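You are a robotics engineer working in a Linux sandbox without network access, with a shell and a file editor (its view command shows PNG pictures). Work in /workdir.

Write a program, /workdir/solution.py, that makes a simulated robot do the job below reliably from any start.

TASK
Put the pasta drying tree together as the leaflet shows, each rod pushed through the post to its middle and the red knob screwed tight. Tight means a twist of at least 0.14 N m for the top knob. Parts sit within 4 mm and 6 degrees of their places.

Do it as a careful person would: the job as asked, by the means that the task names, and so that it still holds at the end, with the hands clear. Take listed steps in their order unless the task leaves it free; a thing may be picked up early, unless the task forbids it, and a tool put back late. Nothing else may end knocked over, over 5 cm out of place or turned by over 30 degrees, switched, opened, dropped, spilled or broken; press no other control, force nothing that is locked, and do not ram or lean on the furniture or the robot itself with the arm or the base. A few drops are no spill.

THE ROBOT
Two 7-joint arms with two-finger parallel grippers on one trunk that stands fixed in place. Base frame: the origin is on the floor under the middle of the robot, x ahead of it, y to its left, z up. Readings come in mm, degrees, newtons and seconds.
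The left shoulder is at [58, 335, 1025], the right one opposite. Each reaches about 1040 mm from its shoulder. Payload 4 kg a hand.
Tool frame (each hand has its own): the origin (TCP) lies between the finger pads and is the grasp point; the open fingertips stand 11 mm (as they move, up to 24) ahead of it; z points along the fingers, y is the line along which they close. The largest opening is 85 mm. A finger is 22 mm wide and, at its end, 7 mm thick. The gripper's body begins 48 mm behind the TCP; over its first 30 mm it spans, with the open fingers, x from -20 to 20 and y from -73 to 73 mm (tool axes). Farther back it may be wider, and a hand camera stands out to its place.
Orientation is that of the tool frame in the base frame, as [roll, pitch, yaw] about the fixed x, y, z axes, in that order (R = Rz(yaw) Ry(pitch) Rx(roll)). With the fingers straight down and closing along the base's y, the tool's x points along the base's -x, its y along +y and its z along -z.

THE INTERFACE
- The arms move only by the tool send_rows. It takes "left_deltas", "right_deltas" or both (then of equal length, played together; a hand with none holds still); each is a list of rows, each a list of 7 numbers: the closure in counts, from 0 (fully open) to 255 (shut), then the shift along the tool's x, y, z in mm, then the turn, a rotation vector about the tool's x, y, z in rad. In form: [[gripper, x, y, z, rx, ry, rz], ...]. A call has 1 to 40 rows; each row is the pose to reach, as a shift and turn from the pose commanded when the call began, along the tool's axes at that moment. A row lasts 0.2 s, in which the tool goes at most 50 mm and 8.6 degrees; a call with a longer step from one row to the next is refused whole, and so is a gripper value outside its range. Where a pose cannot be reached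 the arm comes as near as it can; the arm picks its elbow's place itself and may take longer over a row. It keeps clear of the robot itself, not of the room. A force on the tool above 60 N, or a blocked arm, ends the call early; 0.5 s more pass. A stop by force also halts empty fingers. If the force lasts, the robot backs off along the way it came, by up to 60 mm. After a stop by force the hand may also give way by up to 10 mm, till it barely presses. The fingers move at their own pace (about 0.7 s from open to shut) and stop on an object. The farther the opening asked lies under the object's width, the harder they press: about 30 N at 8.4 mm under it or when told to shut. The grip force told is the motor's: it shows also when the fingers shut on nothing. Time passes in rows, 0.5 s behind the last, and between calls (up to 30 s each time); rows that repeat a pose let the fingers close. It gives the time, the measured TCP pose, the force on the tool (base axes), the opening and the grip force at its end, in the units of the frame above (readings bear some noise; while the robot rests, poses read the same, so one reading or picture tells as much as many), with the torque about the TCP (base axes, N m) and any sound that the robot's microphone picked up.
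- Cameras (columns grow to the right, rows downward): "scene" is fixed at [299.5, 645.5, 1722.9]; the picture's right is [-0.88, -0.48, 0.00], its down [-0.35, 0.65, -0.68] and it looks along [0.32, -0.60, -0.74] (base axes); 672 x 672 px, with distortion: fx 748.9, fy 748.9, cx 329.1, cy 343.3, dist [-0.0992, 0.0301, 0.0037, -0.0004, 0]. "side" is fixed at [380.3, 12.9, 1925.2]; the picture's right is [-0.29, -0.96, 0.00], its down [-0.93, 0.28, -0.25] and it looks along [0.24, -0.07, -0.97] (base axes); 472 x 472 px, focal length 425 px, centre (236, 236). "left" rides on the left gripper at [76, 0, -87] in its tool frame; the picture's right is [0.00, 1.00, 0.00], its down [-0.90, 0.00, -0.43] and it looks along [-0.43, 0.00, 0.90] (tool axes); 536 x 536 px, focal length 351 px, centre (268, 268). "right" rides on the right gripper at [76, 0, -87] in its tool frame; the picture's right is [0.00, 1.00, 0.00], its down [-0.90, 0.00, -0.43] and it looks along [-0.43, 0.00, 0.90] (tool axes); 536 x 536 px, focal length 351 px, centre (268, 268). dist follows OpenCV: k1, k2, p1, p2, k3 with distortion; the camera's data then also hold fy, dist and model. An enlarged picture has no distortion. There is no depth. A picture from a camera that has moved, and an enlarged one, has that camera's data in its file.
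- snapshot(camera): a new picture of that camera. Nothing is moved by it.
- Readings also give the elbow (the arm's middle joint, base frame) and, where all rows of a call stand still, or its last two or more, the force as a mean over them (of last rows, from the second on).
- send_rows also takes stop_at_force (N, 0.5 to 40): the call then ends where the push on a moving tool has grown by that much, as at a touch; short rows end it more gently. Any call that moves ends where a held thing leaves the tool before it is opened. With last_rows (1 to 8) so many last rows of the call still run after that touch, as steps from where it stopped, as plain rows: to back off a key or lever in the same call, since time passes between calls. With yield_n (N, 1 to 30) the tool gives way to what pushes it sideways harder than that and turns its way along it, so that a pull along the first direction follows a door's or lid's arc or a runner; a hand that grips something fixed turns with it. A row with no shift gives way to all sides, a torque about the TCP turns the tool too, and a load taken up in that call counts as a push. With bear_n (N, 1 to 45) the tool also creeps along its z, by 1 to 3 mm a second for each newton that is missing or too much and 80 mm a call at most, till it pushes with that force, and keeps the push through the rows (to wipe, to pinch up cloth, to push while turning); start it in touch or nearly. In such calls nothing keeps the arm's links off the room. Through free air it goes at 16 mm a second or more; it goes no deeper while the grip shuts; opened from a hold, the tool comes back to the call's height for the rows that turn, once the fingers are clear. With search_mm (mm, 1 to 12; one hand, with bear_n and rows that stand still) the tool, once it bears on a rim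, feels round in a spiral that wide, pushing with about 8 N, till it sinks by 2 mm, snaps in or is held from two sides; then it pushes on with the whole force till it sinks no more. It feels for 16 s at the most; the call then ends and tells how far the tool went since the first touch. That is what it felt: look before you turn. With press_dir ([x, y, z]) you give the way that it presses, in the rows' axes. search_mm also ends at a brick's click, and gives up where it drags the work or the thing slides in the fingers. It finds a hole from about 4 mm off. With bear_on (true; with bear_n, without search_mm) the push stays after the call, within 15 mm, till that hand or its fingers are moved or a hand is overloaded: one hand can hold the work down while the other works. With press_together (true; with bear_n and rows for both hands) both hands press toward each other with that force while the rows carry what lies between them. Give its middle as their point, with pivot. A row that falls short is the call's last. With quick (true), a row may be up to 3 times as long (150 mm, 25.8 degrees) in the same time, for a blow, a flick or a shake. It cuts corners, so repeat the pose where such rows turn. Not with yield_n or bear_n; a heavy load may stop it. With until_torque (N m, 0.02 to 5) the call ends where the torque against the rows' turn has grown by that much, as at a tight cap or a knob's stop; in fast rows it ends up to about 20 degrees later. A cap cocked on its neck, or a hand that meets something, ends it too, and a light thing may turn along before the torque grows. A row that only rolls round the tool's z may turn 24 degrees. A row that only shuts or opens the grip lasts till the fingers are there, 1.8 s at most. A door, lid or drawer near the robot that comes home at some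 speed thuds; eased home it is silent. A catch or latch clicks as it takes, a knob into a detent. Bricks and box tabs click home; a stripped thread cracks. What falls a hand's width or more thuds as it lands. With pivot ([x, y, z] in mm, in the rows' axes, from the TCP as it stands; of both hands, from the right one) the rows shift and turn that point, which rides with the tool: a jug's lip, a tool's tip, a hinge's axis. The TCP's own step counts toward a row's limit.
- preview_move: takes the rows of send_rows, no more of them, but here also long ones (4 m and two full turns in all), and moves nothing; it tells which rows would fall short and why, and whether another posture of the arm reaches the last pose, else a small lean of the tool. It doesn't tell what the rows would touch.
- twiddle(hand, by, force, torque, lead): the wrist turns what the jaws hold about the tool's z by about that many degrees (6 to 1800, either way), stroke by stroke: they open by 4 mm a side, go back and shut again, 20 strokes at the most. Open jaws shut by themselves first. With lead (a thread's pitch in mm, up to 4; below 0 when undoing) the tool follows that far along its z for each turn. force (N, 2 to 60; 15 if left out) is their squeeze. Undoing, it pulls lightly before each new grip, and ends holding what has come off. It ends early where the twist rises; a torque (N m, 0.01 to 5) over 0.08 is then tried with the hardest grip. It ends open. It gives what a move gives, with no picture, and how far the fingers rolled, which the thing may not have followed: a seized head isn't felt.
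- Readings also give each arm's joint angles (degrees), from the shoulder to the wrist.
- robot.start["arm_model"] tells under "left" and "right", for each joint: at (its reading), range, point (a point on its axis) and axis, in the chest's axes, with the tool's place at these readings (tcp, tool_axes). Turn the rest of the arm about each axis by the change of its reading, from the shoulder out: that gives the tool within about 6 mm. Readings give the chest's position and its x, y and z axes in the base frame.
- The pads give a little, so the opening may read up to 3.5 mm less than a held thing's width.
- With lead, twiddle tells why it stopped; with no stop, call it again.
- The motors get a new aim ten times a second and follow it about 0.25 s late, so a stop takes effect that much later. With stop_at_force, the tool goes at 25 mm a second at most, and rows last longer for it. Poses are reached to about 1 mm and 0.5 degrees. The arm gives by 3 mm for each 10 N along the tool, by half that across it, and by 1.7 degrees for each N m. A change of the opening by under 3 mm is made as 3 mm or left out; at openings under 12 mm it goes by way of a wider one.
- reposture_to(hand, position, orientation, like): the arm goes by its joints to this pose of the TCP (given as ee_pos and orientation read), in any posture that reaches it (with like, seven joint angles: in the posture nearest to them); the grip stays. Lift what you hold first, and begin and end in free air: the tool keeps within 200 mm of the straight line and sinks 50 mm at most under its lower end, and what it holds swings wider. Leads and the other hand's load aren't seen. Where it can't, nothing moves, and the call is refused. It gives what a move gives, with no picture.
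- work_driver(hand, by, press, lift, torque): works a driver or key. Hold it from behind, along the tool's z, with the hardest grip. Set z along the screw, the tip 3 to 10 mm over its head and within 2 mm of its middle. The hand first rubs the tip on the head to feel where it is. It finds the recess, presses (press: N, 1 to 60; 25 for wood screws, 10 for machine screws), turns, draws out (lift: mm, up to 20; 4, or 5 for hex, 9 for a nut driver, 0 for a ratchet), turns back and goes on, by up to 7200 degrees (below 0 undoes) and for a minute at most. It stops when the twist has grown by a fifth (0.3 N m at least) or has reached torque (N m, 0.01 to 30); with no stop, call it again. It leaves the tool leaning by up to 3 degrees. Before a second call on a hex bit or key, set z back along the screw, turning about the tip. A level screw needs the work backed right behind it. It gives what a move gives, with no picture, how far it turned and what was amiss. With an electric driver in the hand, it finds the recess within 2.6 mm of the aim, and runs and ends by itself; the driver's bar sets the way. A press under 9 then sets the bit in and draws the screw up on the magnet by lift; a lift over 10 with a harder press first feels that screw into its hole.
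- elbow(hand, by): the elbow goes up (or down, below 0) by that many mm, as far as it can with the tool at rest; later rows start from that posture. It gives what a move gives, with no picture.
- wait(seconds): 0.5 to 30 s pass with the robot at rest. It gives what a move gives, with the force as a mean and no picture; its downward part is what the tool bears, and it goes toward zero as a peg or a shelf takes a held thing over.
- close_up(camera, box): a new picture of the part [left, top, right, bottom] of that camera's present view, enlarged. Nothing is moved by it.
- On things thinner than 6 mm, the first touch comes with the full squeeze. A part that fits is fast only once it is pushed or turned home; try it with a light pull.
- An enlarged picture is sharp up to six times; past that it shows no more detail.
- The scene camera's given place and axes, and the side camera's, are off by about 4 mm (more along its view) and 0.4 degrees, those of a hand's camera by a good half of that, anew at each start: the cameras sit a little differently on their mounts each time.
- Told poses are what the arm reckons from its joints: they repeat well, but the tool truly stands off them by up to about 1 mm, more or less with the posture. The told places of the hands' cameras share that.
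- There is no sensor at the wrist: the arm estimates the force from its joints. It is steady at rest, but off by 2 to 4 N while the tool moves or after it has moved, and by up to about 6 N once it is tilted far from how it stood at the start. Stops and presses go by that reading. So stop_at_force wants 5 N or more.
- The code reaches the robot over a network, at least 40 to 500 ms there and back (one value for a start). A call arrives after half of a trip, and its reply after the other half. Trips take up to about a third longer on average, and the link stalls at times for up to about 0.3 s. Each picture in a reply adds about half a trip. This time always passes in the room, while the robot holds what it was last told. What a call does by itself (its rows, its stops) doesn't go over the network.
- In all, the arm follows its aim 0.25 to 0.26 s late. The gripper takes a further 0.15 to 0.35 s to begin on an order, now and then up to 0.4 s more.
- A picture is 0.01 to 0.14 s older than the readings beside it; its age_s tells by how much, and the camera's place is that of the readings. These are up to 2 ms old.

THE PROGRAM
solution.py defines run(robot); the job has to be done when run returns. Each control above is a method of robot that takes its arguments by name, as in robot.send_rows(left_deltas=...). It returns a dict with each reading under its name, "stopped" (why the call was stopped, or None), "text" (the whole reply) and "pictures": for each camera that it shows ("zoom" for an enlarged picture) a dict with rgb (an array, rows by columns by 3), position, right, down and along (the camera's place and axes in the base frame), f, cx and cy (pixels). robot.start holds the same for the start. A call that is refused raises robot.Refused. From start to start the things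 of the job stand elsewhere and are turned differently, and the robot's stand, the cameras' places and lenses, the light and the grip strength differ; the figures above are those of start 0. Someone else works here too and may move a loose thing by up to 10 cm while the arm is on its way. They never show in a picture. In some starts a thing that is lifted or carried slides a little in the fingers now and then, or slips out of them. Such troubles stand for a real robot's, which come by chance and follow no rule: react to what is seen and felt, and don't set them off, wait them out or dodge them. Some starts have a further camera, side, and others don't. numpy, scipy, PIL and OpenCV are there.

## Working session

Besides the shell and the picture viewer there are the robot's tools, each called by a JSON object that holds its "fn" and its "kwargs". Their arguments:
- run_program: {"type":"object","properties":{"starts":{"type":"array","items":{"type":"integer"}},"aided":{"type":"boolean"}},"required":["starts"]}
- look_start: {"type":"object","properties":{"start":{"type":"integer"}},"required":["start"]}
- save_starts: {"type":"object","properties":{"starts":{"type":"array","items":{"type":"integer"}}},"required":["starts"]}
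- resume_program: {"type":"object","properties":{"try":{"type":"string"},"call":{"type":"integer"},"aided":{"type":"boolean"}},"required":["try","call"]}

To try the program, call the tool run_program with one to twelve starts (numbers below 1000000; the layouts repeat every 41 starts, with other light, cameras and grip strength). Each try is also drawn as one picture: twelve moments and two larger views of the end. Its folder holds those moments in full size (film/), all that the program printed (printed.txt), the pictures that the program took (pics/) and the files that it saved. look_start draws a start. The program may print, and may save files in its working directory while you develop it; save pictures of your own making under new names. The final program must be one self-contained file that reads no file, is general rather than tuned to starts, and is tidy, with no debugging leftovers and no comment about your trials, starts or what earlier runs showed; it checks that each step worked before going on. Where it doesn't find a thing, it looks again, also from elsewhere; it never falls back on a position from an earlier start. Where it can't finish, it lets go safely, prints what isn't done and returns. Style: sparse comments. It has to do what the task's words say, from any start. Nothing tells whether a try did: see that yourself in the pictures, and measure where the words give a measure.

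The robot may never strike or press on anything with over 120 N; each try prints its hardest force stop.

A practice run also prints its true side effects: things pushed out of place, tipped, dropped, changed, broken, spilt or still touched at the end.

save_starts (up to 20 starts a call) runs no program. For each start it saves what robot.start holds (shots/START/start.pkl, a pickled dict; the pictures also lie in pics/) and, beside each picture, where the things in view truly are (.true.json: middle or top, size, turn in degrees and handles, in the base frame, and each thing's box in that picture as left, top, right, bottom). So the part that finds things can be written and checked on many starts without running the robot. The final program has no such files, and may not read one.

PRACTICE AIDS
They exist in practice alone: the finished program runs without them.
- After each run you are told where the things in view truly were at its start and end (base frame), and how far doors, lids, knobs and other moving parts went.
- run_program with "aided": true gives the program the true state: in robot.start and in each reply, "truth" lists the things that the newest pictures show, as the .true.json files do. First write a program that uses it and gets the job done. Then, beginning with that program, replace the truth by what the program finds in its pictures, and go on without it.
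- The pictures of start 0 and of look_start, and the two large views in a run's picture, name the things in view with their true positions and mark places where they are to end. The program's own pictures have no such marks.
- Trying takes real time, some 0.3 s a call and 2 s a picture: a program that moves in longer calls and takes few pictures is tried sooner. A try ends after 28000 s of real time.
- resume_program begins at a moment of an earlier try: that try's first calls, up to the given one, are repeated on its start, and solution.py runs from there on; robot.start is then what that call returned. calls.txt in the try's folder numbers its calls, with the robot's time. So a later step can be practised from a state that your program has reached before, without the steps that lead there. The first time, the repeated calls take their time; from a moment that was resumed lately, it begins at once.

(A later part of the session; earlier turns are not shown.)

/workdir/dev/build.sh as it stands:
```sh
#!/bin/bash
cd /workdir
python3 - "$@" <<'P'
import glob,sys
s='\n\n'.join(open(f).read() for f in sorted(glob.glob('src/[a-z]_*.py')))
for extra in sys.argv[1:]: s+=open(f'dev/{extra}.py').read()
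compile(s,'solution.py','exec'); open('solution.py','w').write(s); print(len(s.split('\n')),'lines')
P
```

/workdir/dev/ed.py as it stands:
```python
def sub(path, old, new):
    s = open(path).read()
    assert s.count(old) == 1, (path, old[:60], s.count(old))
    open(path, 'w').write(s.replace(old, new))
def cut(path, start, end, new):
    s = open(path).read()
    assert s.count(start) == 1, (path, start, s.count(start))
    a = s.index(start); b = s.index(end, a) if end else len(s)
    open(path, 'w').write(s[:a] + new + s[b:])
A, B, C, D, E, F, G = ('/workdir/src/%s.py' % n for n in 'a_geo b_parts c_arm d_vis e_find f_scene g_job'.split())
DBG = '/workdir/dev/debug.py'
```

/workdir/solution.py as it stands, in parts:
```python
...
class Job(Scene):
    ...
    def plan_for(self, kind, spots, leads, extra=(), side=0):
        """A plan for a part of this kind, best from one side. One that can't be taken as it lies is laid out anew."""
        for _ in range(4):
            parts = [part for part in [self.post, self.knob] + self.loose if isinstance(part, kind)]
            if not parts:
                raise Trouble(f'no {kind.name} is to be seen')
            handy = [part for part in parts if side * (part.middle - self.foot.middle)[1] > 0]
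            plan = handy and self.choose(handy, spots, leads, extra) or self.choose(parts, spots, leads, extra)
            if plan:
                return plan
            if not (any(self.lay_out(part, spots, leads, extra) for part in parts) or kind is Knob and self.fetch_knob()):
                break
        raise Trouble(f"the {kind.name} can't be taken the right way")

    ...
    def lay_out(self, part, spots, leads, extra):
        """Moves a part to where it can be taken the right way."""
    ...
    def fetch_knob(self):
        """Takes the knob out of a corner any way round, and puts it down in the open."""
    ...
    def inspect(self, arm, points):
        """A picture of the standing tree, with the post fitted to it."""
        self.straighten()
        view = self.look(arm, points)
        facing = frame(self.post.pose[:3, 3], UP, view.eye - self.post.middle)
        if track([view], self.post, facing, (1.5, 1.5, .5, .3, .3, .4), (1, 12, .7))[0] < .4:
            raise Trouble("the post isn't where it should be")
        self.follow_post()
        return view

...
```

```bash
cd /workdir && cat src/d_vis.py src/e_find.py
```

```text
# ---------------------------------------------------------------- fitting outlines to pictures

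class View:
    """A picture of a hand's camera, with the things that may hide others in it."""

    def __init__(self, picture, arm, things):
        self.rgb = np.asarray(picture['rgb'], np.float32)
        self.size = self.rgb.shape[0]
        self.lens = np.array([[picture['f'], 0, picture['cx'] - .5], [0, picture['f'], picture['cy'] - .5], [0, 0, 1]])
        self.arm, self.tool = arm, arm.pose
        self.seat = inv(self.tool) @ pose(picture['position'], np.column_stack(
            [picture['right'], picture['down'], picture['along']]))
        self.screens = [(thing, box) for thing in things for box in thing.blocks()]
        self.slopes = {}

    @property
    def camera(self):
        return self.tool @ self.arm.mount @ self.seat

    @property
    def eye(self):
        return self.camera[:3, 3]

    def project(self, points, camera=None):
        p = apply(inv(self.camera if camera is None else camera), points) @ self.lens.T
        return p[..., :2] / np.maximum(p[..., 2:], 1)

    def scale(self, points):
        return self.lens[0, 0] / np.maximum(apply(inv(self.camera), points)[..., 2], 20)

    def ray(self, pixel):
        return unit(self.camera[:3, :3] @ inv(self.lens) @ np.r_[pixel, 1])

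    def sees(self, part, points):
        uv = self.project(points)
        return ((uv > 3) & (uv < self.size - 4)).all(1) & unhidden(
            self.eye, points, [box for thing, box in self.screens if thing not in (part, *part.riders)])

    def normals(self, T, edges):
        way = self.project(apply(T, edges[:, :3] + edges[:, 3:])) - self.project(apply(T, edges[:, :3]))
        return unit(way + 1e-9)[:, ::-1] * [1, -1]

    def edges(self, part, T):
        """The points of a part's outline that are in sight, and the outline's normals in the picture."""
        edges = part.outline(apply(inv(T), self.eye))
        edges = edges[self.sees(part, apply(T, edges[:, :3]))]
        return edges[:, :3], self.normals(T, edges)

    def flat(self, T, half, step):
        """The picture laid out on the x-y plane of T."""
        n = 2 * int(half / step) + 1
        grid = np.array([[step, 0, -step * (n // 2)], [0, step, -step * (n // 2)], [0, 0, 0], [0, 0, 1]])
        return cv2.warpPerspective(self.rgb, self.lens @ (inv(self.camera) @ T @ grid)[:3], (n, n),
                                   flags=cv2.INTER_LINEAR | cv2.WARP_INVERSE_MAP)

    def contrast(self, uv, normals, blur):
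        """The size of the colour step across a line through each pixel."""
        blur = max(1.0, round(blur * 2) / 2)
        if blur not in self.slopes:
            soft = cv2.GaussianBlur(self.rgb, (0, 0), blur) * (blur * 1.45 / 8)
            self.slopes[blur] = cv2.Sobel(soft, -1, 1, 0), cv2.Sobel(soft, -1, 0, 1)
        uv, normals = uv.astype(np.float32), normals.astype(np.float32)
        gx, gy = (cv2.remap(g, uv, None, cv2.INTER_LINEAR) for g in self.slopes[blur])
        return np.linalg.norm(gx * normals[..., :1] + gy * normals[..., 1:], axis=-1)


def sweep(views, part, axes, *ranges, blur=1.0):
    """Tries every mix of (twist index, reach, step) about the axes, and leaves the part where it fits best."""
    twists = np.zeros((1, 6))
    for index, reach, step in ranges:
        values = np.arange(-int(reach / step), int(reach / step) + 1) * step
        twists = (twists[:, None] + values[:, None] * np.eye(6)[index]).reshape(-1, 6)
    turns = Rotation.from_rotvec(np.radians(twists[:, 3:])).as_matrix()
    local = inv(axes) @ part.pose
    score = -1e-4 * np.abs(twists).sum(1)
    for view in views:
        points, normals = view.edges(part, part.pose)
        if len(points):
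            soft = blur * np.median(view.scale(apply(part.pose, points)))
            for some in np.array_split(np.arange(len(twists)), len(twists) // 2000 + 1):
                moved = apply(local, points) @ turns[some].transpose(0, 2, 1) + twists[some, None, :3]
                step = view.contrast(view.project(moved, inv(axes) @ view.camera), normals, soft)
                score[some] += (step / (step + 25)).sum(1)
    part.pose = nudged(axes, twists[score.argmax()]) @ local
    return score.max()


def rodlike(core, *sides):
    """From 0 to 1, how much a colour stands out from those beside it as pale wood does."""
    def shades(colour):
        red, green, blue = np.moveaxis(colour, -1, 0)
        return np.log(red + green + 40), 2 * (red - blue) / (red + 30)
    (light, warmth), (lights, warmths) = shades(core), shades(np.array(sides))
    ridge = np.maximum(light - lights.max(0), warmth - 1.7 * warmths.max(0))
    return np.clip(ridge / .2, 0, 1) * (core[..., 0] > core[..., 2] + 6)


def slide(views, rod, reach, bias):
    """Moves a rod along itself to where the pictures show two ends and no break between them."""
    half, shifts = int(ROD_HALF), np.arange(-reach, reach + 1)
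    run, span = np.arange(-reach - half - 8, reach + half + 9), np.abs(np.arange(-half - 8, half + 9)) - half
    line, score = rod.middle + run[:, None] * rod.axis, -bias * np.minimum(np.abs(shifts) / 8, 1)
    ends = np.clip(1 - np.abs(span + .5) / 3, 0, 1) / 3 - (span < -6) / 6
    for view in views:
        across = np.arange(-10, 11)[:, None, None] * unit(np.cross(view.eye - rod.middle, rod.axis))
        strip = cv2.remap(view.rgb, view.project(line + across).astype(np.float32), None, cv2.INTER_LINEAR)
        seen = np.convolve(view.sees(rod, line), np.ones(7), 'same') == 7
        soft = np.log(cv2.GaussianBlur(strip, (0, 0), 1)[7:14] + 20)
        change = np.roll(soft, 2, 1) - np.roll(soft, -2, 1)
        change = np.linalg.norm(change - .75 * change.mean(2, keepdims=True), axis=2).mean(0)
        breaks = np.maximum(1.5 * change / (change + .06) - .5, 0) * seen
        wood = (rodlike(strip[8:13].mean(0), strip[:3].mean(0), strip[-3:].mean(0)) - .3) * seen
        score += np.convolve(breaks, ends, 'valid') + .015 * np.convolve(wood, span < 0, 'valid')
    rod.pose = along(rod.pose, shifts[score.argmax()])


def match(view, part, T, reach):
    """Pairs outline points with the nearest clear edges. Returns the pairs and how many points were in sight."""
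    points, normals = view.edges(part, T)
    if not len(points):
        return (points, normals, normals, np.zeros(0)), 0
    uv, scale = view.project(apply(T, points)), view.scale(apply(T, points))
    ticks = np.linspace(-1, 1, 41)
    span = (reach * scale + 1.5)[:, None]
    step = view.contrast(uv[:, None] + (span * ticks)[..., None] * normals[:, None], normals[:, None],
                         .3 * np.median(scale))
    step = cv2.GaussianBlur(step, (5, 1), 1)
    peaks = (step[:, 1:-1] >= step[:, :-2]) & (step[:, 1:-1] > step[:, 2:]) & (step[:, 1:-1] > 5)
    k = (peaks * step[:, 1:-1] * (1 - .7 * ticks[1:-1] ** 2)).argmax(1) + 1
    a, b, c = (step[np.arange(len(k)), k + d] for d in (-1, 0, 1))
    offset = ticks[k] + .025 * (c - a) / np.maximum(2 * b - a - c, 1e-6)
    ok = peaks.any(1)
    found = uv + span * offset[:, None] * normals
    return (points[ok], normals[ok], found[ok], scale[ok]), len(points)


def misses(view, pairs, T, camera=None):
    points, normals, found, scale = pairs
    return ((view.project(apply(T, points), camera) - found) * normals).sum(1) / scale


def share(view, part, T):
    """How much of a part's outline lies on edges in a picture."""
    pairs, total = match(view, part, T, 1.2)
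    return (np.abs(misses(view, pairs, T)) < .5 + .4 / pairs[3]).sum() / max(total, 30)


def solve(residuals, x, noise):
    """Robust least squares; each unknown is counted in units of how far it may be off."""
    r = residuals(x)
    J = np.column_stack([(residuals(x + .01 * e) - r) / .01 for e in np.eye(len(x))])
    step = np.zeros(len(x))
    for _ in range(12):
        weight = .25 / (noise ** 2 + (r + J @ step) ** 2)
        step = -np.linalg.solve(J.T * weight @ J + np.eye(len(x)), J.T * weight @ r + x)
    return x + step


def polish(views, *fits, slack=0.0, reaches=(2.5, 1.5, 1.0)):
    """Fits each (part, axes, spread in mm and degrees) to the edges; a camera may stand off its told place by
    the slack. Returns the shares that fit, by part and view."""
    spread = np.concatenate([fit[2] for fit in fits] + [[slack] * 3] * len(views))
    basis = np.diag(spread)[np.flatnonzero(spread)]
    starts = [inv(axes) @ part.pose for part, axes, _ in fits]

    def poses(x):
        return [nudged(fit[1], twist) @ start
                for fit, start, twist in zip(fits, starts, (x @ basis)[:6 * len(fits)].reshape(-1, 6))]

    def sights(x):
        return [(view, fit[0], shifted(T, shift)) for fit, T in zip(fits, poses(x))
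                for view, shift in zip(views, (x @ basis)[6 * len(fits):].reshape(-1, 3))]

    def residuals(x):
        return np.concatenate([misses(view, pairs, T) for (view, _, T), pairs in zip(sights(x), found)])
    x = np.zeros(len(basis))
    for reach in reaches:
        found = [match(*sight, reach)[0] for sight in sights(x)]
        x = solve(residuals, x, reach / 3)
    for fit, T in zip(fits, poses(x)):
        fit[0].pose = T
    return np.reshape([share(*sight) for sight in sights(x)], (len(fits), -1))


def track(views, part, axes, spread, *ranges, slack=0.0):
    """Fits a part where it is taken to be, unless a search finds a clearly better place. Returns its shares."""
    told, fits = part.pose, []
    for search in ((), ranges):
        part.pose = told
        sweep(views, part, axes, *search, blur=1.3)
        if isinstance(part, Rod):
            slide(views, part, 40, .8)
        shares = polish(views, (part, axes, spread), slack=slack)[0]
        fits.append((shares[0] + shares[1:].sum() / 2 - .08 * bool(search), shares, part.pose))
    _, shares, part.pose = max(fits, key=lambda fit: fit[0])
    return shares


def fit_held(views, base, part, tool):
    """Fits a part in the jaws together with what it goes into. Returns their shares in the first view."""
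    pads = apply(inv(part.pose), along(tool, 12)[:3, 3])[2]
    jaws = frame(apply(part.pose, pads * UP), part.axis, np.cross(tool[:3, 1], part.axis))
    track(views, base, base.pose, base.play, (0, 9, 1), (1, 9, 1), (5, 3, 1), slack=1)
    track(views, part, jaws, part.give, *part.slips, slack=1)
    return polish(views, (base, base.pose, base.play), (part, jaws, part.give), slack=1)[:, 0]


def fit_threaded(view, rod, hole, reach):
    """Fits a rod that sits in a hole, where it lies level if it is balanced. Returns the share that fits."""
    sweep([view], rod, hole, (0, 1.5, .5), (3, 3, 3), (4, 2.5, .25))
    slide([view], rod, reach, .4)
    offset = apply(inv(hole), rod.middle)[2]
    if abs(offset) < POST_HALF:
        rod.pose = along(hole, offset)
        sweep([view], rod, hole, (3, 5, .5))
    start, fits = rod.pose, []
    for shift in range(-4, 5, 2):
        rod.pose = along(start, shift)
        shares = polish([view], (rod, hole, (.5, 1.5, 5, 1.5, .3, 0)), reaches=(4, 2.5, 1.5, 1))
        fits.append((sweep([view], rod, hole), shares[0, 0], rod.pose))
    _, best, rod.pose = max(fits, key=lambda fit: fit[0])
    return best


def refit(views, part, reach, swing):
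    """Follows a resting part that may have shifted or turned a little. Returns the share that fits in each view."""
    sweep(views, part, pose(part.middle), (0, reach, 1.5), (1, reach, 1.5), (5, swing, .75), blur=1.5)
    return polish(views, (part, pose(part.middle), (3, 3, 0, 0, 0, min(swing, 2))), slack=1)[0]


def calibrate(views, foot):
    """Finds how a hand's camera truly sits, and where the foot is, from that camera's views of it."""
    arm = views[0].arm
    spread = np.r_[2.5, 2.5, 2.5, .3, .3, .3, 5, 5, .7, 2, [.35] * 3 * len(views)]

    def unpack(x):
        x = x * spread
        T = nudged(foot.pose, np.r_[x[6:9], 0, 0, x[9]])
        return nudged(CAMERA, x[:6]) @ inv(CAMERA), T, [shifted(T, slack) for slack in x[10:].reshape(-1, 3)]

    def residuals(x):
        mount, _, places = unpack(x)
        return np.concatenate([misses(view, pairs, T, view.tool @ mount @ view.seat)
                               for view, pairs, T in zip(views, found, places)])
    x, seen = np.zeros(len(spread)), []
    for view in views:
        guess = Foot(foot.pose)
        sweep([view], guess, guess.pose, (0, 14, 1), (1, 14, 1), (2, 6, 2))
        polish([view], (guess, guess.pose, (5, 5, 3, .5, .5, 2)))
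        seen.append(guess.pose)
    for noise in (1.0, .4, .3):
        found = [match(view, foot, T, 1.2)[0] for view, T in zip(views, seen)]
        x = solve(residuals, x, noise)
        arm.mount, place, seen = unpack(x)
    if min(share(view, foot, T) for view, T in zip(views, seen)) < .55:
        arm.mount = np.eye(4)
        raise Trouble(f"the {arm.name} camera's views of the foot don't agree")
    foot.pose = pose(np.r_[place[:2, 3], foot.pose[2, 3]], place[:3, :3])
# ---------------------------------------------------------------- finding the parts

def mean_over(image, length, width):
    return cv2.blur(image, (2 * int(length / 4) + 1, 2 * int(width / 4) + 1))


def slid(image, dx, dy):
    return np.roll(image, (-int(round(dy / 2)), -int(round(dx / 2))), (0, 1))


def scan(view, height, angles, respond, count, gap, fan=25):
    """The best places and courses for a pattern in a level plane, at 2 mm a pixel."""
    sight = view.ray(np.array([.5, .3]) * view.size)
    centre = view.eye + sight * (height - view.eye[2]) / sight[2]
    hits = []
    for angle in angles:
        T = pose(centre, turn(UP, angle))
        score = respond(view.flat(T, 490, 2.0))[85:-85, 85:-85].copy()
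        for _ in range(count):
            v, u = np.unravel_index(score.argmax(), score.shape)
            hits.append((score[v, u], T @ pose(np.r_[2.0 * (np.array([u, v]) - len(score) // 2), 0])))
            score[max(v - gap[1] // 2, 0):v + gap[1] // 2 + 1, max(u - gap[0] // 2, 0):u + gap[0] // 2 + 1] = -9
    best = []
    for score, T in sorted(hits, key=lambda hit: -hit[0]):
        if score > 0 and len(best) < count and not any(
                (np.abs(t[:2]) < gap).all() and abs(wrap(t[5], 180)) <= fan
                for t in (twist_between(B, T) for _, B in best)):
            best.append((score, T))
    return best


def foot_response(image):
    white = np.log(image.min(2) + 20)
    inside, outside = mean_over(white, 130, 18), mean_over(white, 110, 8)
    inner, outer = mean_over(white, 18, 130), mean_over(white, 8, 110)
    rims = [slid(inside, 0, s * 66) for s in (-1, 1)] + [slid(inner, s * 66, 0) for s in (-1, 1)]
    beyond = [slid(outside, 0, s * 90) for s in (-1, 1)] + [slid(outer, s * 90, 0) for s in (-1, 1)]
    darkest = np.min(rims, 0)
    return np.tanh(darkest - np.array(beyond)).mean(0) + .5 * np.tanh(darkest - mean_over(white, 24, 24))


def hole_response(image):
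    core = mean_over(np.log(image[..., 0] + 20), 5, 5)
    around = np.min([slid(core, 10 * x, 10 * y) for x, y in ((1, 0), (-1, 0), (0, 1), (0, -1))], 0)
    wood = mean_over((image[..., 0] - image[..., 2]) / (image[..., 0] + 20), 200, 20)
    dark = cv2.dilate(np.minimum(around - core, .5), np.ones((3, 3)))
    row = [slid(dark, x, 0) for x in (-60, -20, 20, 60)]
    return (np.sum(row, 0) - np.max(row, 0)) / 3 * (wood > .08)


def rod_response(image):
    core = mean_over(image, 9, 5)
    ridge = rodlike(core, slid(core, 0, 9), slid(core, 0, -9))
    beyond = mean_over(ridge, 20, 1)
    return mean_over(ridge, 276, 1) - .1 * (slid(beyond, 156, 0) + slid(beyond, -156, 0))


def board_response(image):
    wood = np.clip((image[..., 0] - image[..., 2]) / (image[..., 0] + 20) / .25, 0, 1)
    a, b = BOARD_HALF
    long, short = mean_over(wood, 1.8 * a, 10), mean_over(wood, 10, 1.8 * b)
    steps = [slid(long, 0, s * (b - 8)) - slid(long, 0, s * (b + 12)) for s in (-1, 1)]
    steps += [slid(short, s * (a - 8), 0) - slid(short, s * (a + 12), 0) for s in (-1, 1)]
    return np.mean(steps, 0) * mean_over(wood, 1.8 * a, 1.8 * b)


def shown_twice(shares, least=.5):
    return np.sort(shares)[-2] > least


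def find_foot(views):
    fits = []
    for view in views:
        for _, T in scan(view, TABLE + FOOT_HEIGHT, range(0, 90, 10), foot_response, 2, (60, 60), 90):
            foot = Foot(T)
            sweep([view], foot, T, (0, 12, 2), (1, 12, 2), (5, 24, 1.5), blur=2)
            if share(view, foot, foot.pose) > .25:
                sweep(views, foot, foot.pose, (0, 8, 2), (1, 8, 2), blur=2)
                shares = polish(views, (foot, foot.pose, (5, 5, 0, 0, 0, 3)), slack=3)[0]
                if shown_twice(shares):
                    fits.append((shares.sum(), foot))
    return max(fits, key=lambda fit: fit[0], default=(0, None))[1]


def find_boards(views, foot):
    hits = [hit for view in views
            for hit in scan(view, TABLE + BOARD_HEIGHT, range(0, 180, 4), board_response, 2, (150, 150), 90)]
    boards = []
    for score, T in sorted(hits, key=lambda hit: -hit[0]):
        if score > .4 and len(boards) < 2 and all(apart(T, board.pose)[0] > 220 for board in boards):
            cradle_side = np.sign(T[:3, 1] @ (T[:3, 3] - foot.middle))
            boards.append(Board(frame(T[:3, 3], UP, cradle_side * T[:3, 0])))
            refit(views, boards[-1], 15, 3)
    return boards


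def lying_fits(views, kind, T):
    """Fits for a rod or the post that was guessed from the first view: level on each surface, then at any slant."""
    eye = views[0].eye
    for level in kind.levels[::-1]:
        bar = kind(T)
        bar.pose = shifted(T, (bar.middle - eye) * (TABLE + level + kind.width / 2 - T[2, 3]) / (T[2, 3] - eye[2]))
        sweep(views[:1], bar, frame(bar.middle, bar.axis), (1, 5, 1), (2, 12, 1), (3, 2, .25))
        yield bar, refit(views, bar, 3, 1)
    bar = kind(T)

    def axes():
        return frame(bar.middle, bar.axis, eye - bar.middle)
    sweep(views[:1], bar, axes(), (1, 6, 1), (3, 3, .3))
    sweep(views, bar, axes(), (0, 42, 2), (4, 20, .8), blur=1.5)
    sweep(views, bar, axes(), (2, 30, .7))
    shares = polish(views, (bar, axes(), (3, 3, 3, 1.5, 1.5, 4 * (kind is Post))), slack=.5)[0]
    if bar.corners()[:, 2].min() > TABLE - 8:
        yield bar, shares


def ridge(view, rod):
    """How much a rod's place in a picture looks like a rod."""
    across = np.cross(view.eye - rod.middle, rod.axis)
    image = view.flat(frame(rod.middle, np.cross(rod.axis, across), rod.axis), 170, 2.0)
    return rod_response(image)[84:87, 85].max()


def same_line(view, rod, other):
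    normal = unit(np.cross(other.axis, other.middle - view.eye))
    ends = apply(rod.pose, [-100 * UP, 100 * UP])
    return np.abs((ends - view.eye) @ normal).max() < 9 and np.linalg.norm(rod.middle - other.middle) < 150


def find_rods(views, fitted, heights):
    """Rods other than the fitted ones, the clearest first."""
    fits = []
    for height, k in itertools.product(heights, range(len(views))):
        order = views[k:] + views[:k]
        for score, T in scan(order[0], height, range(0, 180, 2), rod_response, 12, (140, 8)):
            guess = Rod(frame(T[:3, 3], T[:3, 0]))
            known = fitted + [rod for clear, rod, _ in fits if clear > .93]
            if score < .45 or any(same_line(order[0], guess, rod) for rod in known):
                continue
            for rank, (rod, shares) in enumerate(lying_fits(order, Rod, guess.pose)):
                ridges = np.array([ridge(view, rod) for view in order]) * (shares > .35)
                best = np.argsort(ridges)[-2:]
                clear, misfit = ridges[best].mean() - .01 * rank ** 2, max(.8 - shares[best].min(), 0)
                if min(ridges[best].min(), clear) > .62:
                    fits.append((clear - misfit / 2, rod, [order[i] for i in best]))
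                if ridges[best].min() > .95 and misfit < .1:
                    break
    rods = []
    for _, rod, best in sorted(fits, key=lambda fit: -fit[0]):
        if not any(same_line(view, rod, known) for known in fitted + rods for view in best):
            rods.append(rod)
    return rods


def orient_post(views, post):
    """Turns the post end for end, or by a quarter, if its holes then fit the pictures better."""
    middle, fits = along(post.pose, post.centre), []
    for flip, quarter in itertools.product((0, 180), (0, 90)):
        way = Post(along(middle @ pose(axes=turn(X, flip) @ turn(UP, quarter)), -post.centre))
        fits.append((sweep(views, way, way.pose, (2, 8, 1)), way))
    return max(fits, key=lambda fit: fit[0])[1]


def find_post(views):
    fits = []
    for k in range(len(views)):
        order = views[k:] + views[:k]
        for score, T in scan(order[0], TABLE + BOARD_HEIGHT + Post.width, range(0, 180, 3), hole_response, 2, (60, 12)):
            for way, odd in itertools.product((1, -1), (0, 1)) if score > .12 else ():
                lying = frame(T[:3, 3] - POST_HALF * UP, way * T[:3, 0])
                guess = nudged(lying, (0, 0, -np.mean(HOLES[odd::2]), 0, 0, 90 - 90 * odd))
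                fits += [(np.sort(shares)[-3:].sum(), post) for post, shares in lying_fits(order, Post, guess)
                         if shown_twice(shares)]
        if k and fits:
            break
    return orient_post(views, max(fits, key=lambda fit: fit[0])[1]) if fits else None


def red_mask(view):
    red, rest = view.rgb[..., 0], view.rgb[..., 1:]
    mask = (red > 1.55 * rest.max(2) + 8) & (rest[..., 0] < 1.25 * rest[..., 1] + 12)
    return cv2.morphologyEx(mask.astype(np.uint8), cv2.MORPH_CLOSE, np.ones((3, 3)))


def red_spots(views):
    """Places where two or more views show a red patch of the knob's size, the surest first."""
    blobs = []
    for view in views:
        _, _, stats, middles = cv2.connectedComponentsWithStats(red_mask(view))
        blobs.append([(middle, area) for middle, area in zip(middles[1:], stats[1:, cv2.CC_STAT_AREA]) if area > 40])

    def likeness(view, found, place):
        uv, radius = view.project(place), KNOB_RADIUS * view.scale(place)
        return max([1 - abs(np.log(area / np.pi / radius ** 2)) for middle, area in found
                    if np.linalg.norm(uv - middle) < .5 * radius] + [0])
    spots = []
    for (a, ours), (b, theirs) in itertools.combinations(zip(views, blobs), 2):
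        for (p, _), (q, _) in itertools.product(ours, theirs):
            u, v = a.ray(p), b.ray(q)
            s, t = np.linalg.lstsq(np.column_stack([u, -v]), b.eye - a.eye, rcond=None)[0]
            place = (a.eye + s * u + b.eye + t * v) / 2
            if TABLE + 5 < place[2] < TABLE + 320:
                likes = [likeness(view, found, place) for view, found in zip(views, blobs)]
                if shown_twice(likes, .1):
                    spots.append((sum(likes), place))
    return [place for _, place in sorted(spots, key=lambda spot: -spot[0])]


def centred(patch):
    rows, columns = np.nonzero(patch)
    return np.roll(patch, (60 - int(rows.mean() + .5), 60 - int(columns.mean() + .5)), (0, 1)) if len(rows) else patch


def orient_knob(views, place):
    """The knob at about a place, turned as close views show it."""
    axes = np.array([np.sqrt(1 - z * z) * heading(137.5 * i) + z * UP for i, z in enumerate(np.linspace(-1, 1, 300))])
    guesses = [Knob(along(frame(place, axis), -Knob.centre)) for axis in axes]
    overlap = np.zeros(len(guesses))
    for view in views:
        zoom, uv = 1.5 / view.scale(place), view.project(place)
        patch = cv2.warpAffine(red_mask(view), np.column_stack([zoom * np.eye(2), 60 - zoom * uv]), (120, 120))
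        patch = centred(cv2.drawContours(patch, cv2.findContours(patch, cv2.RETR_EXTERNAL, cv2.CHAIN_APPROX_NONE)[0],
                                         -1, 1, cv2.FILLED))
        for i, guess in enumerate(guesses):
            drawn = np.zeros_like(patch)
            for rims in Knob.rims:
                points = (view.project(apply(guess.pose, rims[::2])) - uv) * zoom + 60
                cv2.fillConvexPoly(drawn, cv2.convexHull(np.int32(16 * points)), 1, shift=4)
            drawn = centred(drawn)
            overlap[i] += (drawn & patch).sum() / (drawn | patch).sum()
    tries = [guesses[0], guesses[-1]]
    for _ in range(5):
        tries.append(Knob(guesses[overlap.argmax()].pose))
        overlap[axes @ tries[-1].axis > .85] = 0
    fits = []
    for knob in tries:
        sweep(views, knob, pose(place), (0, 9, 1.5), (1, 9, 1.5), (2, 9, 1.5), blur=1.2)
        shares = polish(views, (knob, along(knob.pose, knob.centre), (4, 4, 4, 12, 12, 0)), slack=1,
                        reaches=(3, 2.5, 1.5, 1))[0]
        if shown_twice(shares, .55):
            fits.append((shares.sum(), knob))
    return max(fits, key=lambda fit: fit[0], default=(0, None))[1]
```

```bash
cd /workdir/dev && python3 - <<'P'
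from ed import *
sub(G,"(1.5, 1.5, .5, .3, .3, .4), (1, 12, .7))[0] < .4:","(1.5, 1.5, .5, .3, .3, .4), (1, 12, .7), (0, 5, 1))[0] < .4:")
sub(G,"""            if not (any(self.lay_out(part, spots, leads, extra) for part in parts) or kind is Knob and self.fetch_knob()):
                break
""","""            moved = any(self.lay_out(part, spots, leads, extra) for part in parts)
            if not (moved or kind is Knob and self.fetch_knob()):
                break
""")
P
cd /workdir && dev/build.sh && awk 'length > 120' solution.py; python3 -m pyflakes solution.py 2>&1 | head; cp solution.py dev/clean_040.py; grep -n "print(" solution.py; tail -5 solution.py; cat dev/sum.sh
```

```text
2015 lines
python3.13: No module named pyflakes
2005:                print(f'{name}: {trouble}')
2011:                print(trouble)
2012:            print('Not done:', ', '.join(name for name, _ in steps[n:]))
2014:    print('The tree is put together.')
            except (Trouble, robot.Refused) as trouble:
                print(trouble)
            print('Not done:', ', '.join(name for name, _ in steps[n:]))
            return
    print('The tree is put together.')
#!/bin/bash
for d in "$@"; do echo == $d gauges $(awk '/^gauge/{n++} /^(thread_rod|stand_post|place_knob)/{printf "%d ", n; n=0}' $d/log.txt) shifts $(grep ^shift_rod $d/log.txt | awk '{printf "%s ", $NF}') refused $(grep -c REFUSED $d/log.txt) footturn $(grep -c 'foot_turned.*True' $d/log.txt) blind $(grep -c 'foot_turned.*\[\[[0-5]\?[0-9]\]\]' $d/log.txt)
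grep -E '^!!|^lay_out' $d/log.txt | cut -c1-150
awk '/^idle/{a+=$2; b+=$3; k++} /^foot_turned/{for(i=1;i<=NF;i++) {if($i=="Mz") s+=$(i+1); if($i=="lag") l+=$(i+1); if($i=="N") N=$(i+1)}; n++} /^knob_gap/{ if(n) {match($0,/\]\] [-0-9.e]+/); g=substr($0,RSTART+3,5); match($0,/1016.0\], [-0-9.]+/); y=substr($0,RSTART+9,RLENGTH-9); printf "%.2f/%.2f g%s y%s | ", s/n-a/(k+1e-9), (l/n-b/(k+1e-9))/1.7, g, y}; s=0;n=0;l=0} END{print "N", N, k}' $d/log.txt
done
```

{"fn": "run_program", "kwargs": {"starts": [24,25,26,27], "aided": false}}

```text
start 24: the program ran to its end; ended at 1114 s after 517 calls; force stops 0; side effects: none; picture: runs/040_start24/film.png
truly, at the start (base frame, mm): marble foot middle [724.0, -7.0, 755.0], turned -154.0 degrees; drilled post middle [732.0, 161.0, 766.0], turned -90.0 degrees; drying rod middle [732.0, 364.0, 769.0], turned -90.0 degrees; drying rod middle [732.0, 319.0, 769.0], turned -90.0 degrees; drying rod middle [731.0, 274.0, 769.0], turned -90.0 degrees; drying rod middle [731.0, 229.0, 769.0], turned -90.0 degrees; drying rod middle [727.0, -381.0, 769.0], turned -87.0 degrees; drying rod middle [724.0, -336.0, 769.0], turned -87.0 degrees; drying rod middle [722.0, -291.0, 769.0], turned -87.0 degrees; drying rod middle [720.0, -246.0, 769.0], turned -87.0 degrees; top knob middle [645.0, -173.0, 770.0], turned -35.0 degrees; post board middle [731.0, 259.0, 755.0], turned -90.0 degrees
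truly, at the end (base frame, mm): marble foot middle [724.0, -7.0, 755.0], turned -154.0 degrees; drilled post middle [724.0, -7.0, 877.0], turned -155.0 degrees; drying rod middle [724.0, -7.0, 970.0], turned -156.0 degrees; drying rod middle [724.0, -7.0, 930.0], turned -156.0 degrees; drying rod middle [725.0, -8.0, 890.0], turned -156.0 degrees; drying rod middle [724.0, -7.0, 850.0], turned -157.0 degrees; drying rod middle [723.0, -7.0, 950.0], turned -64.0 degrees; drying rod middle [723.0, -7.0, 910.0], turned -64.0 degrees; drying rod middle [723.0, -7.0, 870.0], turned -66.0 degrees; drying rod middle [723.0, -7.0, 830.0], turned -66.0 degrees; top knob middle [724.0, -7.0, 1016.0], turned -36.0 degrees
The tree is put together.

start 25: the program ran to its end; ended at 1152 s after 641 calls; force stops 0; side effects: none; picture: runs/040_start25/film.png
truly, at the start (base frame, mm): marble foot middle [727.0, -36.0, 755.0], turned -177.0 degrees; drilled post middle [758.0, 141.0, 766.0], turned -80.0 degrees; drying rod middle [721.0, 341.0, 769.0], turned -80.0 degrees; drying rod middle [729.0, 296.0, 769.0], turned -80.0 degrees; drying rod middle [737.0, 252.0, 769.0], turned -80.0 degrees; drying rod middle [745.0, 208.0, 769.0], turned -80.0 degrees; drying rod middle [718.0, -389.0, 769.0], turned -97.0 degrees; drying rod middle [723.0, -344.0, 769.0], turned -97.0 degrees; drying rod middle [728.0, -299.0, 769.0], turned -97.0 degrees; drying rod middle [733.0, -255.0, 769.0], turned -97.0 degrees; top knob middle [636.0, -188.0, 770.0], turned -71.0 degrees; post board middle [740.0, 237.0, 755.0], turned -80.0 degrees; rod board middle [730.0, -284.0, 755.0], turned -97.0 degrees
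truly, at the end (base frame, mm): marble foot middle [727.0, -36.0, 755.0], turned -177.0 degrees; drilled post middle [727.0, -36.0, 877.0], turned -178.0 degrees; drying rod middle [726.0, -36.0, 950.0], turned -87.0 degrees; drying rod middle [727.0, -36.0, 930.0], turned -178.0 degrees; drying rod middle [727.0, -37.0, 890.0], turned -179.0 degrees; drying rod middle [727.0, -35.0, 850.0], turned -179.0 degrees; drying rod middle [727.0, -36.0, 910.0], turned -87.0 degrees; drying rod middle [726.0, -36.0, 870.0], turned -89.0 degrees; drying rod middle [727.0, -35.0, 970.0], turned 1.0 degrees; drying rod middle [726.0, -36.0, 830.0], turned -89.0 degrees; top knob middle [727.0, -36.0, 1016.0], turned -71.0 degrees
fit rod 8: the rod can't be taken the right way
The tree is put together.

start 26: the program ran to its end; ended at 1127 s after 669 calls; force stops 0; side effects: none; picture: runs/040_start26/film.png
truly, at the start (base frame, mm): marble foot middle [744.0, 63.0, 755.0], turned -111.0 degrees; drilled post middle [678.0, 238.0, 766.0], turned -89.0 degrees; drying rod middle [673.0, 441.0, 769.0], turned -89.0 degrees; drying rod middle [674.0, 396.0, 769.0], turned -89.0 degrees; drying rod middle [674.0, 351.0, 769.0], turned -89.0 degrees; drying rod middle [675.0, 306.0, 769.0], turned -89.0 degrees; drying rod middle [696.0, -347.0, 769.0], turned -84.0 degrees; drying rod middle [691.0, -302.0, 769.0], turned -84.0 degrees; drying rod middle [686.0, -257.0, 769.0], turned -84.0 degrees; drying rod middle [682.0, -212.0, 769.0], turned -84.0 degrees; top knob middle [683.0, -114.0, 770.0], turned 117.0 degrees; rod board middle [685.0, -242.0, 755.0], turned -84.0 degrees; post board middle [675.0, 336.0, 755.0], turned -89.0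 degrees
truly, at the end (base frame, mm): marble foot middle [744.0, 63.0, 755.0], turned -111.0 degrees; drilled post middle [744.0, 63.0, 877.0], turned -112.0 degrees; drying rod middle [744.0, 64.0, 970.0], turned -111.0 degrees; drying rod middle [743.0, 64.0, 930.0], turned -111.0 degrees; drying rod middle [742.0, 64.0, 890.0], turned -111.0 degrees; drying rod middle [742.0, 64.0, 850.0], turned -111.0 degrees; drying rod middle [745.0, 64.0, 910.0], turned -21.0 degrees; drying rod middle [744.0, 64.0, 950.0], turned -23.0 degrees; drying rod middle [745.0, 64.0, 870.0], turned -21.0 degrees; drying rod middle [744.0, 62.0, 830.0], turned -22.0 degrees; top knob middle [744.0, 63.0, 1016.0], turned 115.0 degrees; post board middle [675.0, 336.0, 755.0], turned -89.0 degrees
fit rod 7: the rod isn't where it should be
The tree is put together.

start 27: the program ran to its end; ended at 1128 s after 637 calls; force stops 0; side effects: none; picture: runs/040_start27/film.png
truly, at the start (base frame, mm): marble foot middle [705.0, -51.0, 755.0], turned -89.0 degrees; drilled post middle [690.0, 158.0, 766.0], turned -94.0 degrees; drying rod middle [702.0, 361.0, 769.0], turned -94.0 degrees; drying rod middle [699.0, 316.0, 769.0], turned -94.0 degrees; drying rod middle [696.0, 271.0, 769.0], turned -94.0 degrees; drying rod middle [693.0, 226.0, 769.0], turned -94.0 degrees; drying rod middle [671.0, -451.0, 769.0], turned -89.0 degrees; drying rod middle [670.0, -406.0, 769.0], turned -89.0 degrees; drying rod middle [669.0, -362.0, 769.0], turned -89.0 degrees; drying rod middle [668.0, -317.0, 769.0], turned -89.0 degrees; top knob middle [768.0, -172.0, 760.0], turned 160.0 degrees; rod board middle [669.0, -347.0, 755.0], turned -89.0 degrees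; post board middle [695.0, 256.0, 755.0], turned -94.0 degrees
truly, at the end (base frame, mm): marble foot middle [705.0, -51.0, 755.0], turned -89.0 degrees; drilled post middle [705.0, -51.0, 877.0], turned -179.0 degrees; drying rod middle [705.0, -52.0, 970.0], turned 180.0 degrees; drying rod middle [705.0, -49.0, 930.0], turned 179.0 degrees; drying rod middle [705.0, -51.0, 890.0], turned 179.0 degrees; drying rod middle [705.0, -50.0, 850.0], turned 180.0 degrees; drying rod middle [704.0, -51.0, 830.0], turned -90.0 degrees; drying rod middle [705.0, -51.0, 950.0], turned -89.0 degrees; drying rod middle [705.0, -51.0, 910.0], turned -90.0 degrees; drying rod middle [704.0, -51.0, 870.0], turned -91.0 degrees; top knob middle [705.0, -51.0, 1016.0], turned 96.0 degrees; rod board middle [669.0, -347.0, 755.0], turned -89.0 degrees
get the knob ready: the right hand missed the knob
The tree is put together.
```

View /workdir/runs/040_start25/film.png

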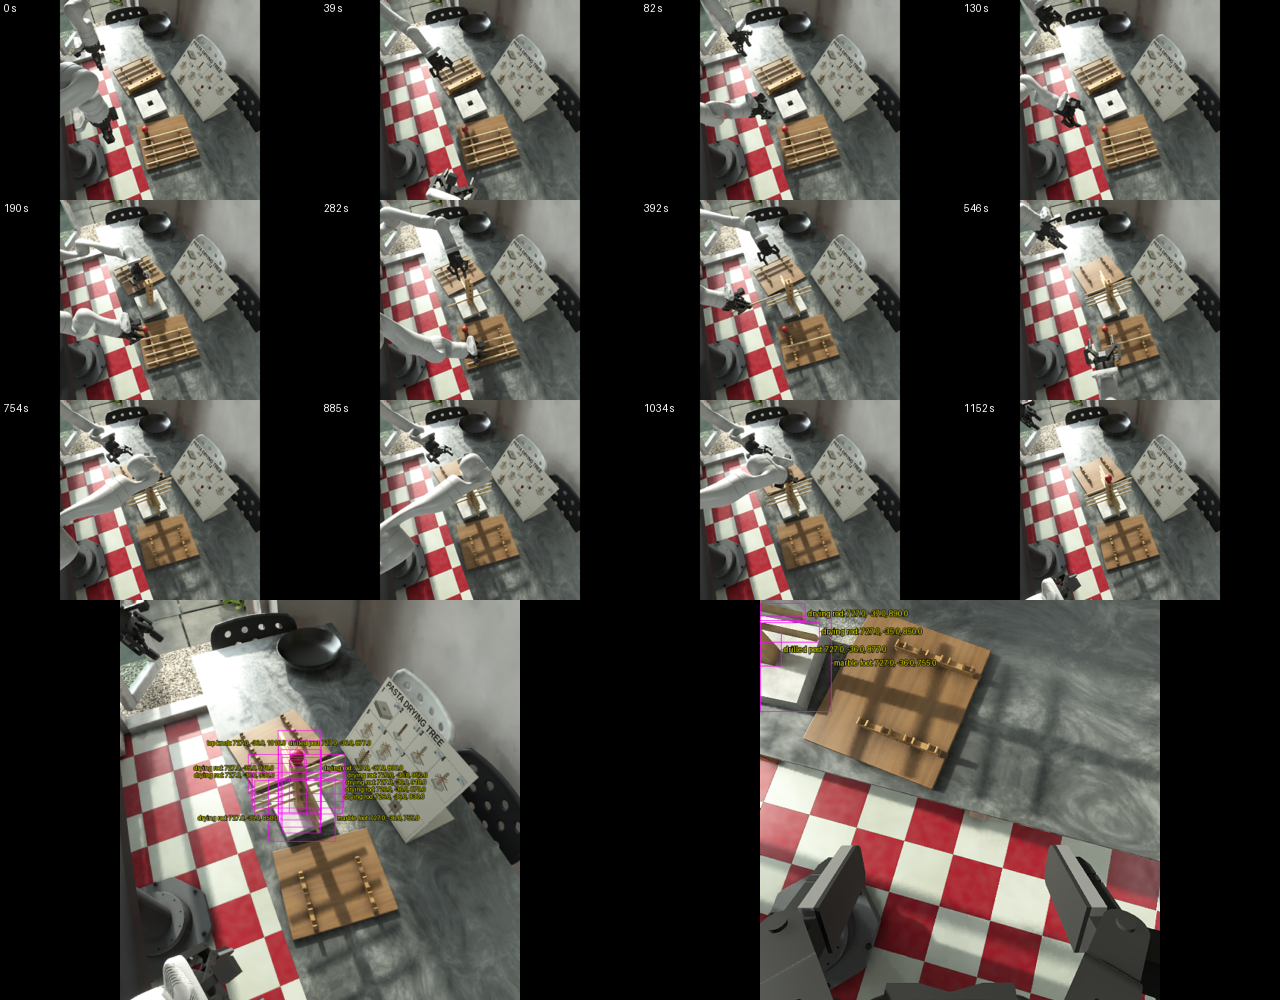

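```bash
cd /workdir && cmp solution.py dev/clean_040.py && echo same; ls runs/040_start25 runs/040_start25/film; ls runs/040_start25/pics | wc -l; head -20 runs/040_start25/calls.txt | cut -c1-220; for s in 24 25 26 27; do echo == $s; cat runs/040_start$s/printed.txt; done
```

```text
same
runs/040_start25:
calls.txt
film
film.png
pics
printed.txt
solution.py

runs/040_start25/film:
00_0s.png
01_39s.png
02_82s.png
03_130s.png
04_190s.png
05_282s.png
06_392s.png
07_546s.png
08_754s.png
09_885s.png
10_1034s.png
11_1152s.png
266
1 4.9 s reposture_to
2 9.8 s reposture_to
3 9.8 s preview_move
4 9.9 s snapshot
5 13.0 s reposture_to
6 15.9 s reposture_to
7 16.0 s preview_move
8 16.1 s snapshot
9 21.0 s reposture_to
10 25.9 s reposture_to
11 26.0 s preview_move
12 26.1 s snapshot
13 29.1 s reposture_to
14 32.0 s reposture_to
15 32.1 s preview_move
16 32.2 s snapshot
17 38.5 s reposture_to
18 38.6 s preview_move
19 38.7 s close_up
20 42.2 s reposture_to
== 24
The tree is put together.
== 25
fit rod 8: the rod can't be taken the right way
The tree is put together.
== 26
fit rod 7: the rod isn't where it should be
The tree is put together.
== 27
get the knob ready: the right hand missed the knob
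The tree is put together.
```

```bash
cd /workdir && ls runs/040_start25/pics | grep -v json | tr '\n' ' '; echo; grep -n snapshot runs/040_start25/calls.txt | tr '\n' ';'; echo; ls runs/040_start26/pics | grep -v json | tr '\n' ' '; echo; grep -n snapshot runs/040_start26/calls.txt | tr '\n' ';';  echo; ls runs/040_start27/pics | grep -v json | tr '\n' ' '; echo; grep -n snapshot runs/040_start27/calls.txt | tr '\n' ';'; cat dev/m.py
```

```text
000_left.png 000_right.png 000_scene.png 000_side.png 005_left.png 010_left.png 015_right.png 021_right.png 025_zoom.png 030_zoom.png 033_zoom.png 037_zoom.png 046_zoom.png 049_zoom.png 054_left.png 059_left.png 063_right.png 068_right.png 072_zoom.png 077_zoom.png 082_zoom.png 088_zoom.png 098_zoom.png 099_zoom.png 101_zoom.png 102_zoom.png 107_zoom.png 108_zoom.png 114_zoom.png 121_zoom.png 133_zoom.png 134_zoom.png 137_zoom.png 142_zoom.png 150_zoom.png 161_zoom.png 162_zoom.png 165_zoom.png 170_zoom.png 176_zoom.png 189_zoom.png 190_zoom.png 193_zoom.png 197_zoom.png 206_zoom.png 219_zoom.png 220_zoom.png 224_zoom.png 228_zoom.png 235_zoom.png 247_zoom.png 248_zoom.png 251_zoom.png 255_zoom.png 263_zoom.png 277_zoom.png 278_zoom.png 281_zoom.png 286_zoom.png 289_zoom.png 292_zoom.png 304_zoom.png 307_zoom.png 314_zoom.png 328_zoom.png 329_zoom.png 332_zoom.png 336_zoom.png 341_left.png 345_left.png 349_right.png 353_right.png 358_zoom.png 363_zoom.png 374_zoom.png 375_zoom.png 378_zoom.png 382_zoom.png 401_zoom.png 404_zoom.png 417_zoom.png 420_zoom.png 425_zoom.png 441_zoom.png 442_zoom.png 444_zoom.png 445_zoom.png 450_zoom.png 455_zoom.png 474_zoom.png 492_zoom.png 502_zoom.png 511_zoom.png 529_zoom.png 547_zoom.png 560_zoom.png 566_zoom.png 570_zoom.png 572_zoom.png 574_zoom.png 576_zoom.png 578_zoom.png 580_zoom.png 582_zoom.png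 584_zoom.png 586_zoom.png 588_zoom.png 592_zoom.png 594_zoom.png 596_zoom.png 598_zoom.png 600_zoom.png 602_zoom.png 604_zoom.png 606_zoom.png 608_zoom.png 610_zoom.png 614_zoom.png 616_zoom.png 619_zoom.png 621_zoom.png 623_zoom.png 625_zoom.png 627_zoom.png 629_zoom.png 635_zoom.png 638_zoom.png 642_zoom.png 645_zoom.png 679_zoom.png 682_zoom.png 686_zoom.png 689_zoom.png 
4:4 9.9 s snapshot;8:8 16.1 s snapshot;12:12 26.1 s snapshot;16:16 32.2 s snapshot;43:43 78.4 s snapshot;47:47 84.9 s snapshot;50:50 90.0 s snapshot;54:54 96.4 s snapshot;301:301 546.0 s snapshot;305:305 553.2 s snapshot;309:309 560.6 s snapshot;313:313 567.0 s snapshot;
000_left.png 000_right.png 000_scene.png 000_side.png 005_left.png 010_left.png 015_right.png 020_right.png 024_zoom.png 029_zoom.png 033_zoom.png 036_zoom.png 044_zoom.png 047_zoom.png 052_left.png 057_left.png 062_right.png 067_right.png 071_zoom.png 076_zoom.png 080_zoom.png 087_zoom.png 097_zoom.png 098_zoom.png 100_zoom.png 101_zoom.png 106_zoom.png 107_zoom.png 111_zoom.png 112_zoom.png 118_zoom.png 124_zoom.png 136_zoom.png 137_zoom.png 141_zoom.png 145_zoom.png 152_zoom.png 164_zoom.png 165_zoom.png 169_zoom.png 173_zoom.png 181_zoom.png 193_zoom.png 194_zoom.png 198_zoom.png 202_zoom.png 208_zoom.png 221_zoom.png 222_zoom.png 225_zoom.png 230_zoom.png 235_zoom.png 248_zoom.png 249_zoom.png 252_zoom.png 257_zoom.png 262_zoom.png 274_zoom.png 275_zoom.png 278_zoom.png 282_zoom.png 289_zoom.png 302_zoom.png 303_zoom.png 315_left.png 319_left.png 323_right.png 327_right.png 332_zoom.png 335_zoom.png 343_zoom.png 348_zoom.png 353_zoom.png 363_zoom.png 364_zoom.png 367_zoom.png 371_zoom.png 375_zoom.png 378_zoom.png 391_zoom.png 394_zoom.png 399_zoom.png 410_zoom.png 411_zoom.png 415_zoom.png 419_zoom.png 425_zoom.png 439_zoom.png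 440_zoom.png 442_zoom.png 443_zoom.png 448_zoom.png 455_zoom.png 478_zoom.png 483_zoom.png 497_zoom.png 506_zoom.png 515_zoom.png 521_zoom.png 530_zoom.png 535_zoom.png 541_zoom.png 550_zoom.png 555_zoom.png 560_zoom.png 574_zoom.png 579_zoom.png 588_zoom.png 590_zoom.png 592_zoom.png 594_zoom.png 596_zoom.png 598_zoom.png 600_zoom.png 602_zoom.png 604_zoom.png 609_zoom.png 611_zoom.png 613_zoom.png 615_zoom.png 617_zoom.png 619_zoom.png 621_zoom.png 623_zoom.png 625_zoom.png 627_zoom.png 631_zoom.png 633_zoom.png 635_zoom.png 637_zoom.png 639_zoom.png 642_zoom.png 644_zoom.png 646_zoom.png 648_zoom.png 650_zoom.png 654_zoom.png 656_zoom.png 658_zoom.png 660_zoom.png 662_zoom.png 664_zoom.png 666_zoom.png 668_zoom.png 674_zoom.png 677_zoom.png 680_zoom.png 683_zoom.png 706_zoom.png 709_zoom.png 713_zoom.png 716_zoom.png 
4:4 9.3 s snapshot;8:8 15.4 s snapshot;12:12 25.3 s snapshot;16:16 31.4 s snapshot;42:42 78.8 s snapshot;46:46 87.6 s snapshot;50:50 94.8 s snapshot;54:54 101.5 s snapshot;277:277 494.8 s snapshot;281:281 503.6 s snapshot;285:285 509.6 s snapshot;289:289 516.3 s snapshot;
000_left.png 000_right.png 000_scene.png 000_side.png 005_left.png 010_left.png 015_right.png 020_right.png 024_zoom.png 029_zoom.png 032_zoom.png 036_zoom.png 045_zoom.png 049_zoom.png 054_left.png 059_left.png 064_right.png 069_right.png 073_zoom.png 078_zoom.png 082_zoom.png 089_zoom.png 100_left.png 105_left.png 110_right.png 114_right.png 118_zoom.png 122_zoom.png 127_zoom.png 135_zoom.png 149_left.png 154_left.png 162_right.png 165_right.png 170_zoom.png 177_zoom.png 185_zoom.png 191_zoom.png 206_zoom.png 207_zoom.png 209_zoom.png 210_zoom.png 215_zoom.png 222_zoom.png 234_zoom.png 235_zoom.png 238_zoom.png 242_zoom.png 251_zoom.png 264_zoom.png 265_zoom.png 267_zoom.png 268_zoom.png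 271_zoom.png 276_zoom.png 282_zoom.png 285_zoom.png 307_zoom.png 310_zoom.png 316_zoom.png 328_zoom.png 329_zoom.png 332_zoom.png 336_zoom.png 344_zoom.png 355_zoom.png 356_zoom.png 359_zoom.png 364_zoom.png 370_zoom.png 381_zoom.png 383_zoom.png 386_zoom.png 390_zoom.png 396_zoom.png 408_zoom.png 409_zoom.png 412_zoom.png 416_zoom.png 421_zoom.png 433_zoom.png 434_zoom.png 437_zoom.png 441_zoom.png 449_zoom.png 460_zoom.png 461_zoom.png 464_zoom.png 469_zoom.png 474_zoom.png 485_zoom.png 486_zoom.png 488_zoom.png 489_zoom.png 494_zoom.png 500_zoom.png 518_zoom.png 536_zoom.png 554_zoom.png 572_zoom.png 590_zoom.png 599_zoom.png 603_zoom.png 605_zoom.png 607_zoom.png 609_zoom.png 611_zoom.png 613_zoom.png 615_zoom.png 617_zoom.png 619_zoom.png 621_zoom.png 625_zoom.png 627_zoom.png 629_zoom.png 631_zoom.png 633_zoom.png 636_zoom.png 638_zoom.png 640_zoom.png 642_zoom.png 644_zoom.png 648_zoom.png 650_zoom.png 652_zoom.png 654_zoom.png 656_zoom.png 658_zoom.png 660_zoom.png 662_zoom.png 664_zoom.png 671_zoom.png 674_zoom.png 677_zoom.png 681_zoom.png 684_zoom.png 
4:4 10.0 s snapshot;8:8 16.0 s snapshot;12:12 25.8 s snapshot;16:16 32.0 s snapshot;43:43 78.8 s snapshot;47:47 85.2 s snapshot;51:51 92.5 s snapshot;55:55 101.6 s snapshot;81:81 161.8 s snapshot;85:85 168.2 s snapshot;90:90 176.2 s snapshot;93:93 181.9 s snapshot;124:124 251.2 s snapshot;128:128 257.6 s snapshot;135:135 269.9 s snapshot;138:138 275.3 s snapshot;import sys,cv2,numpy as np
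def mont(files,out,cols=4,size=400,label=True):
    ims=[]
    for f in files:
        im=cv2.imread(f) if isinstance(f,str) else f
        if im is None: im=np.zeros((size,size,3),np.uint8)
        im=cv2.resize(im,(size,size),interpolation=cv2.INTER_AREA)
        if label and isinstance(f,str): cv2.putText(im,'/'.join(f.split('/')[-3:])[-34:],(3,12),0,0.4,(0,255,255),1)
        ims.append(im)
    while len(ims)%cols: ims.append(np.zeros((size,size,3),np.uint8))
    cv2.imwrite(out,np.vstack([np.hstack(ims[i:i+cols]) for i in range(0,len(ims),cols)]))
if __name__=='__main__':
    mont(sys.argv[4:],sys.argv[1],int(sys.argv[2]),int(sys.argv[3]))
```

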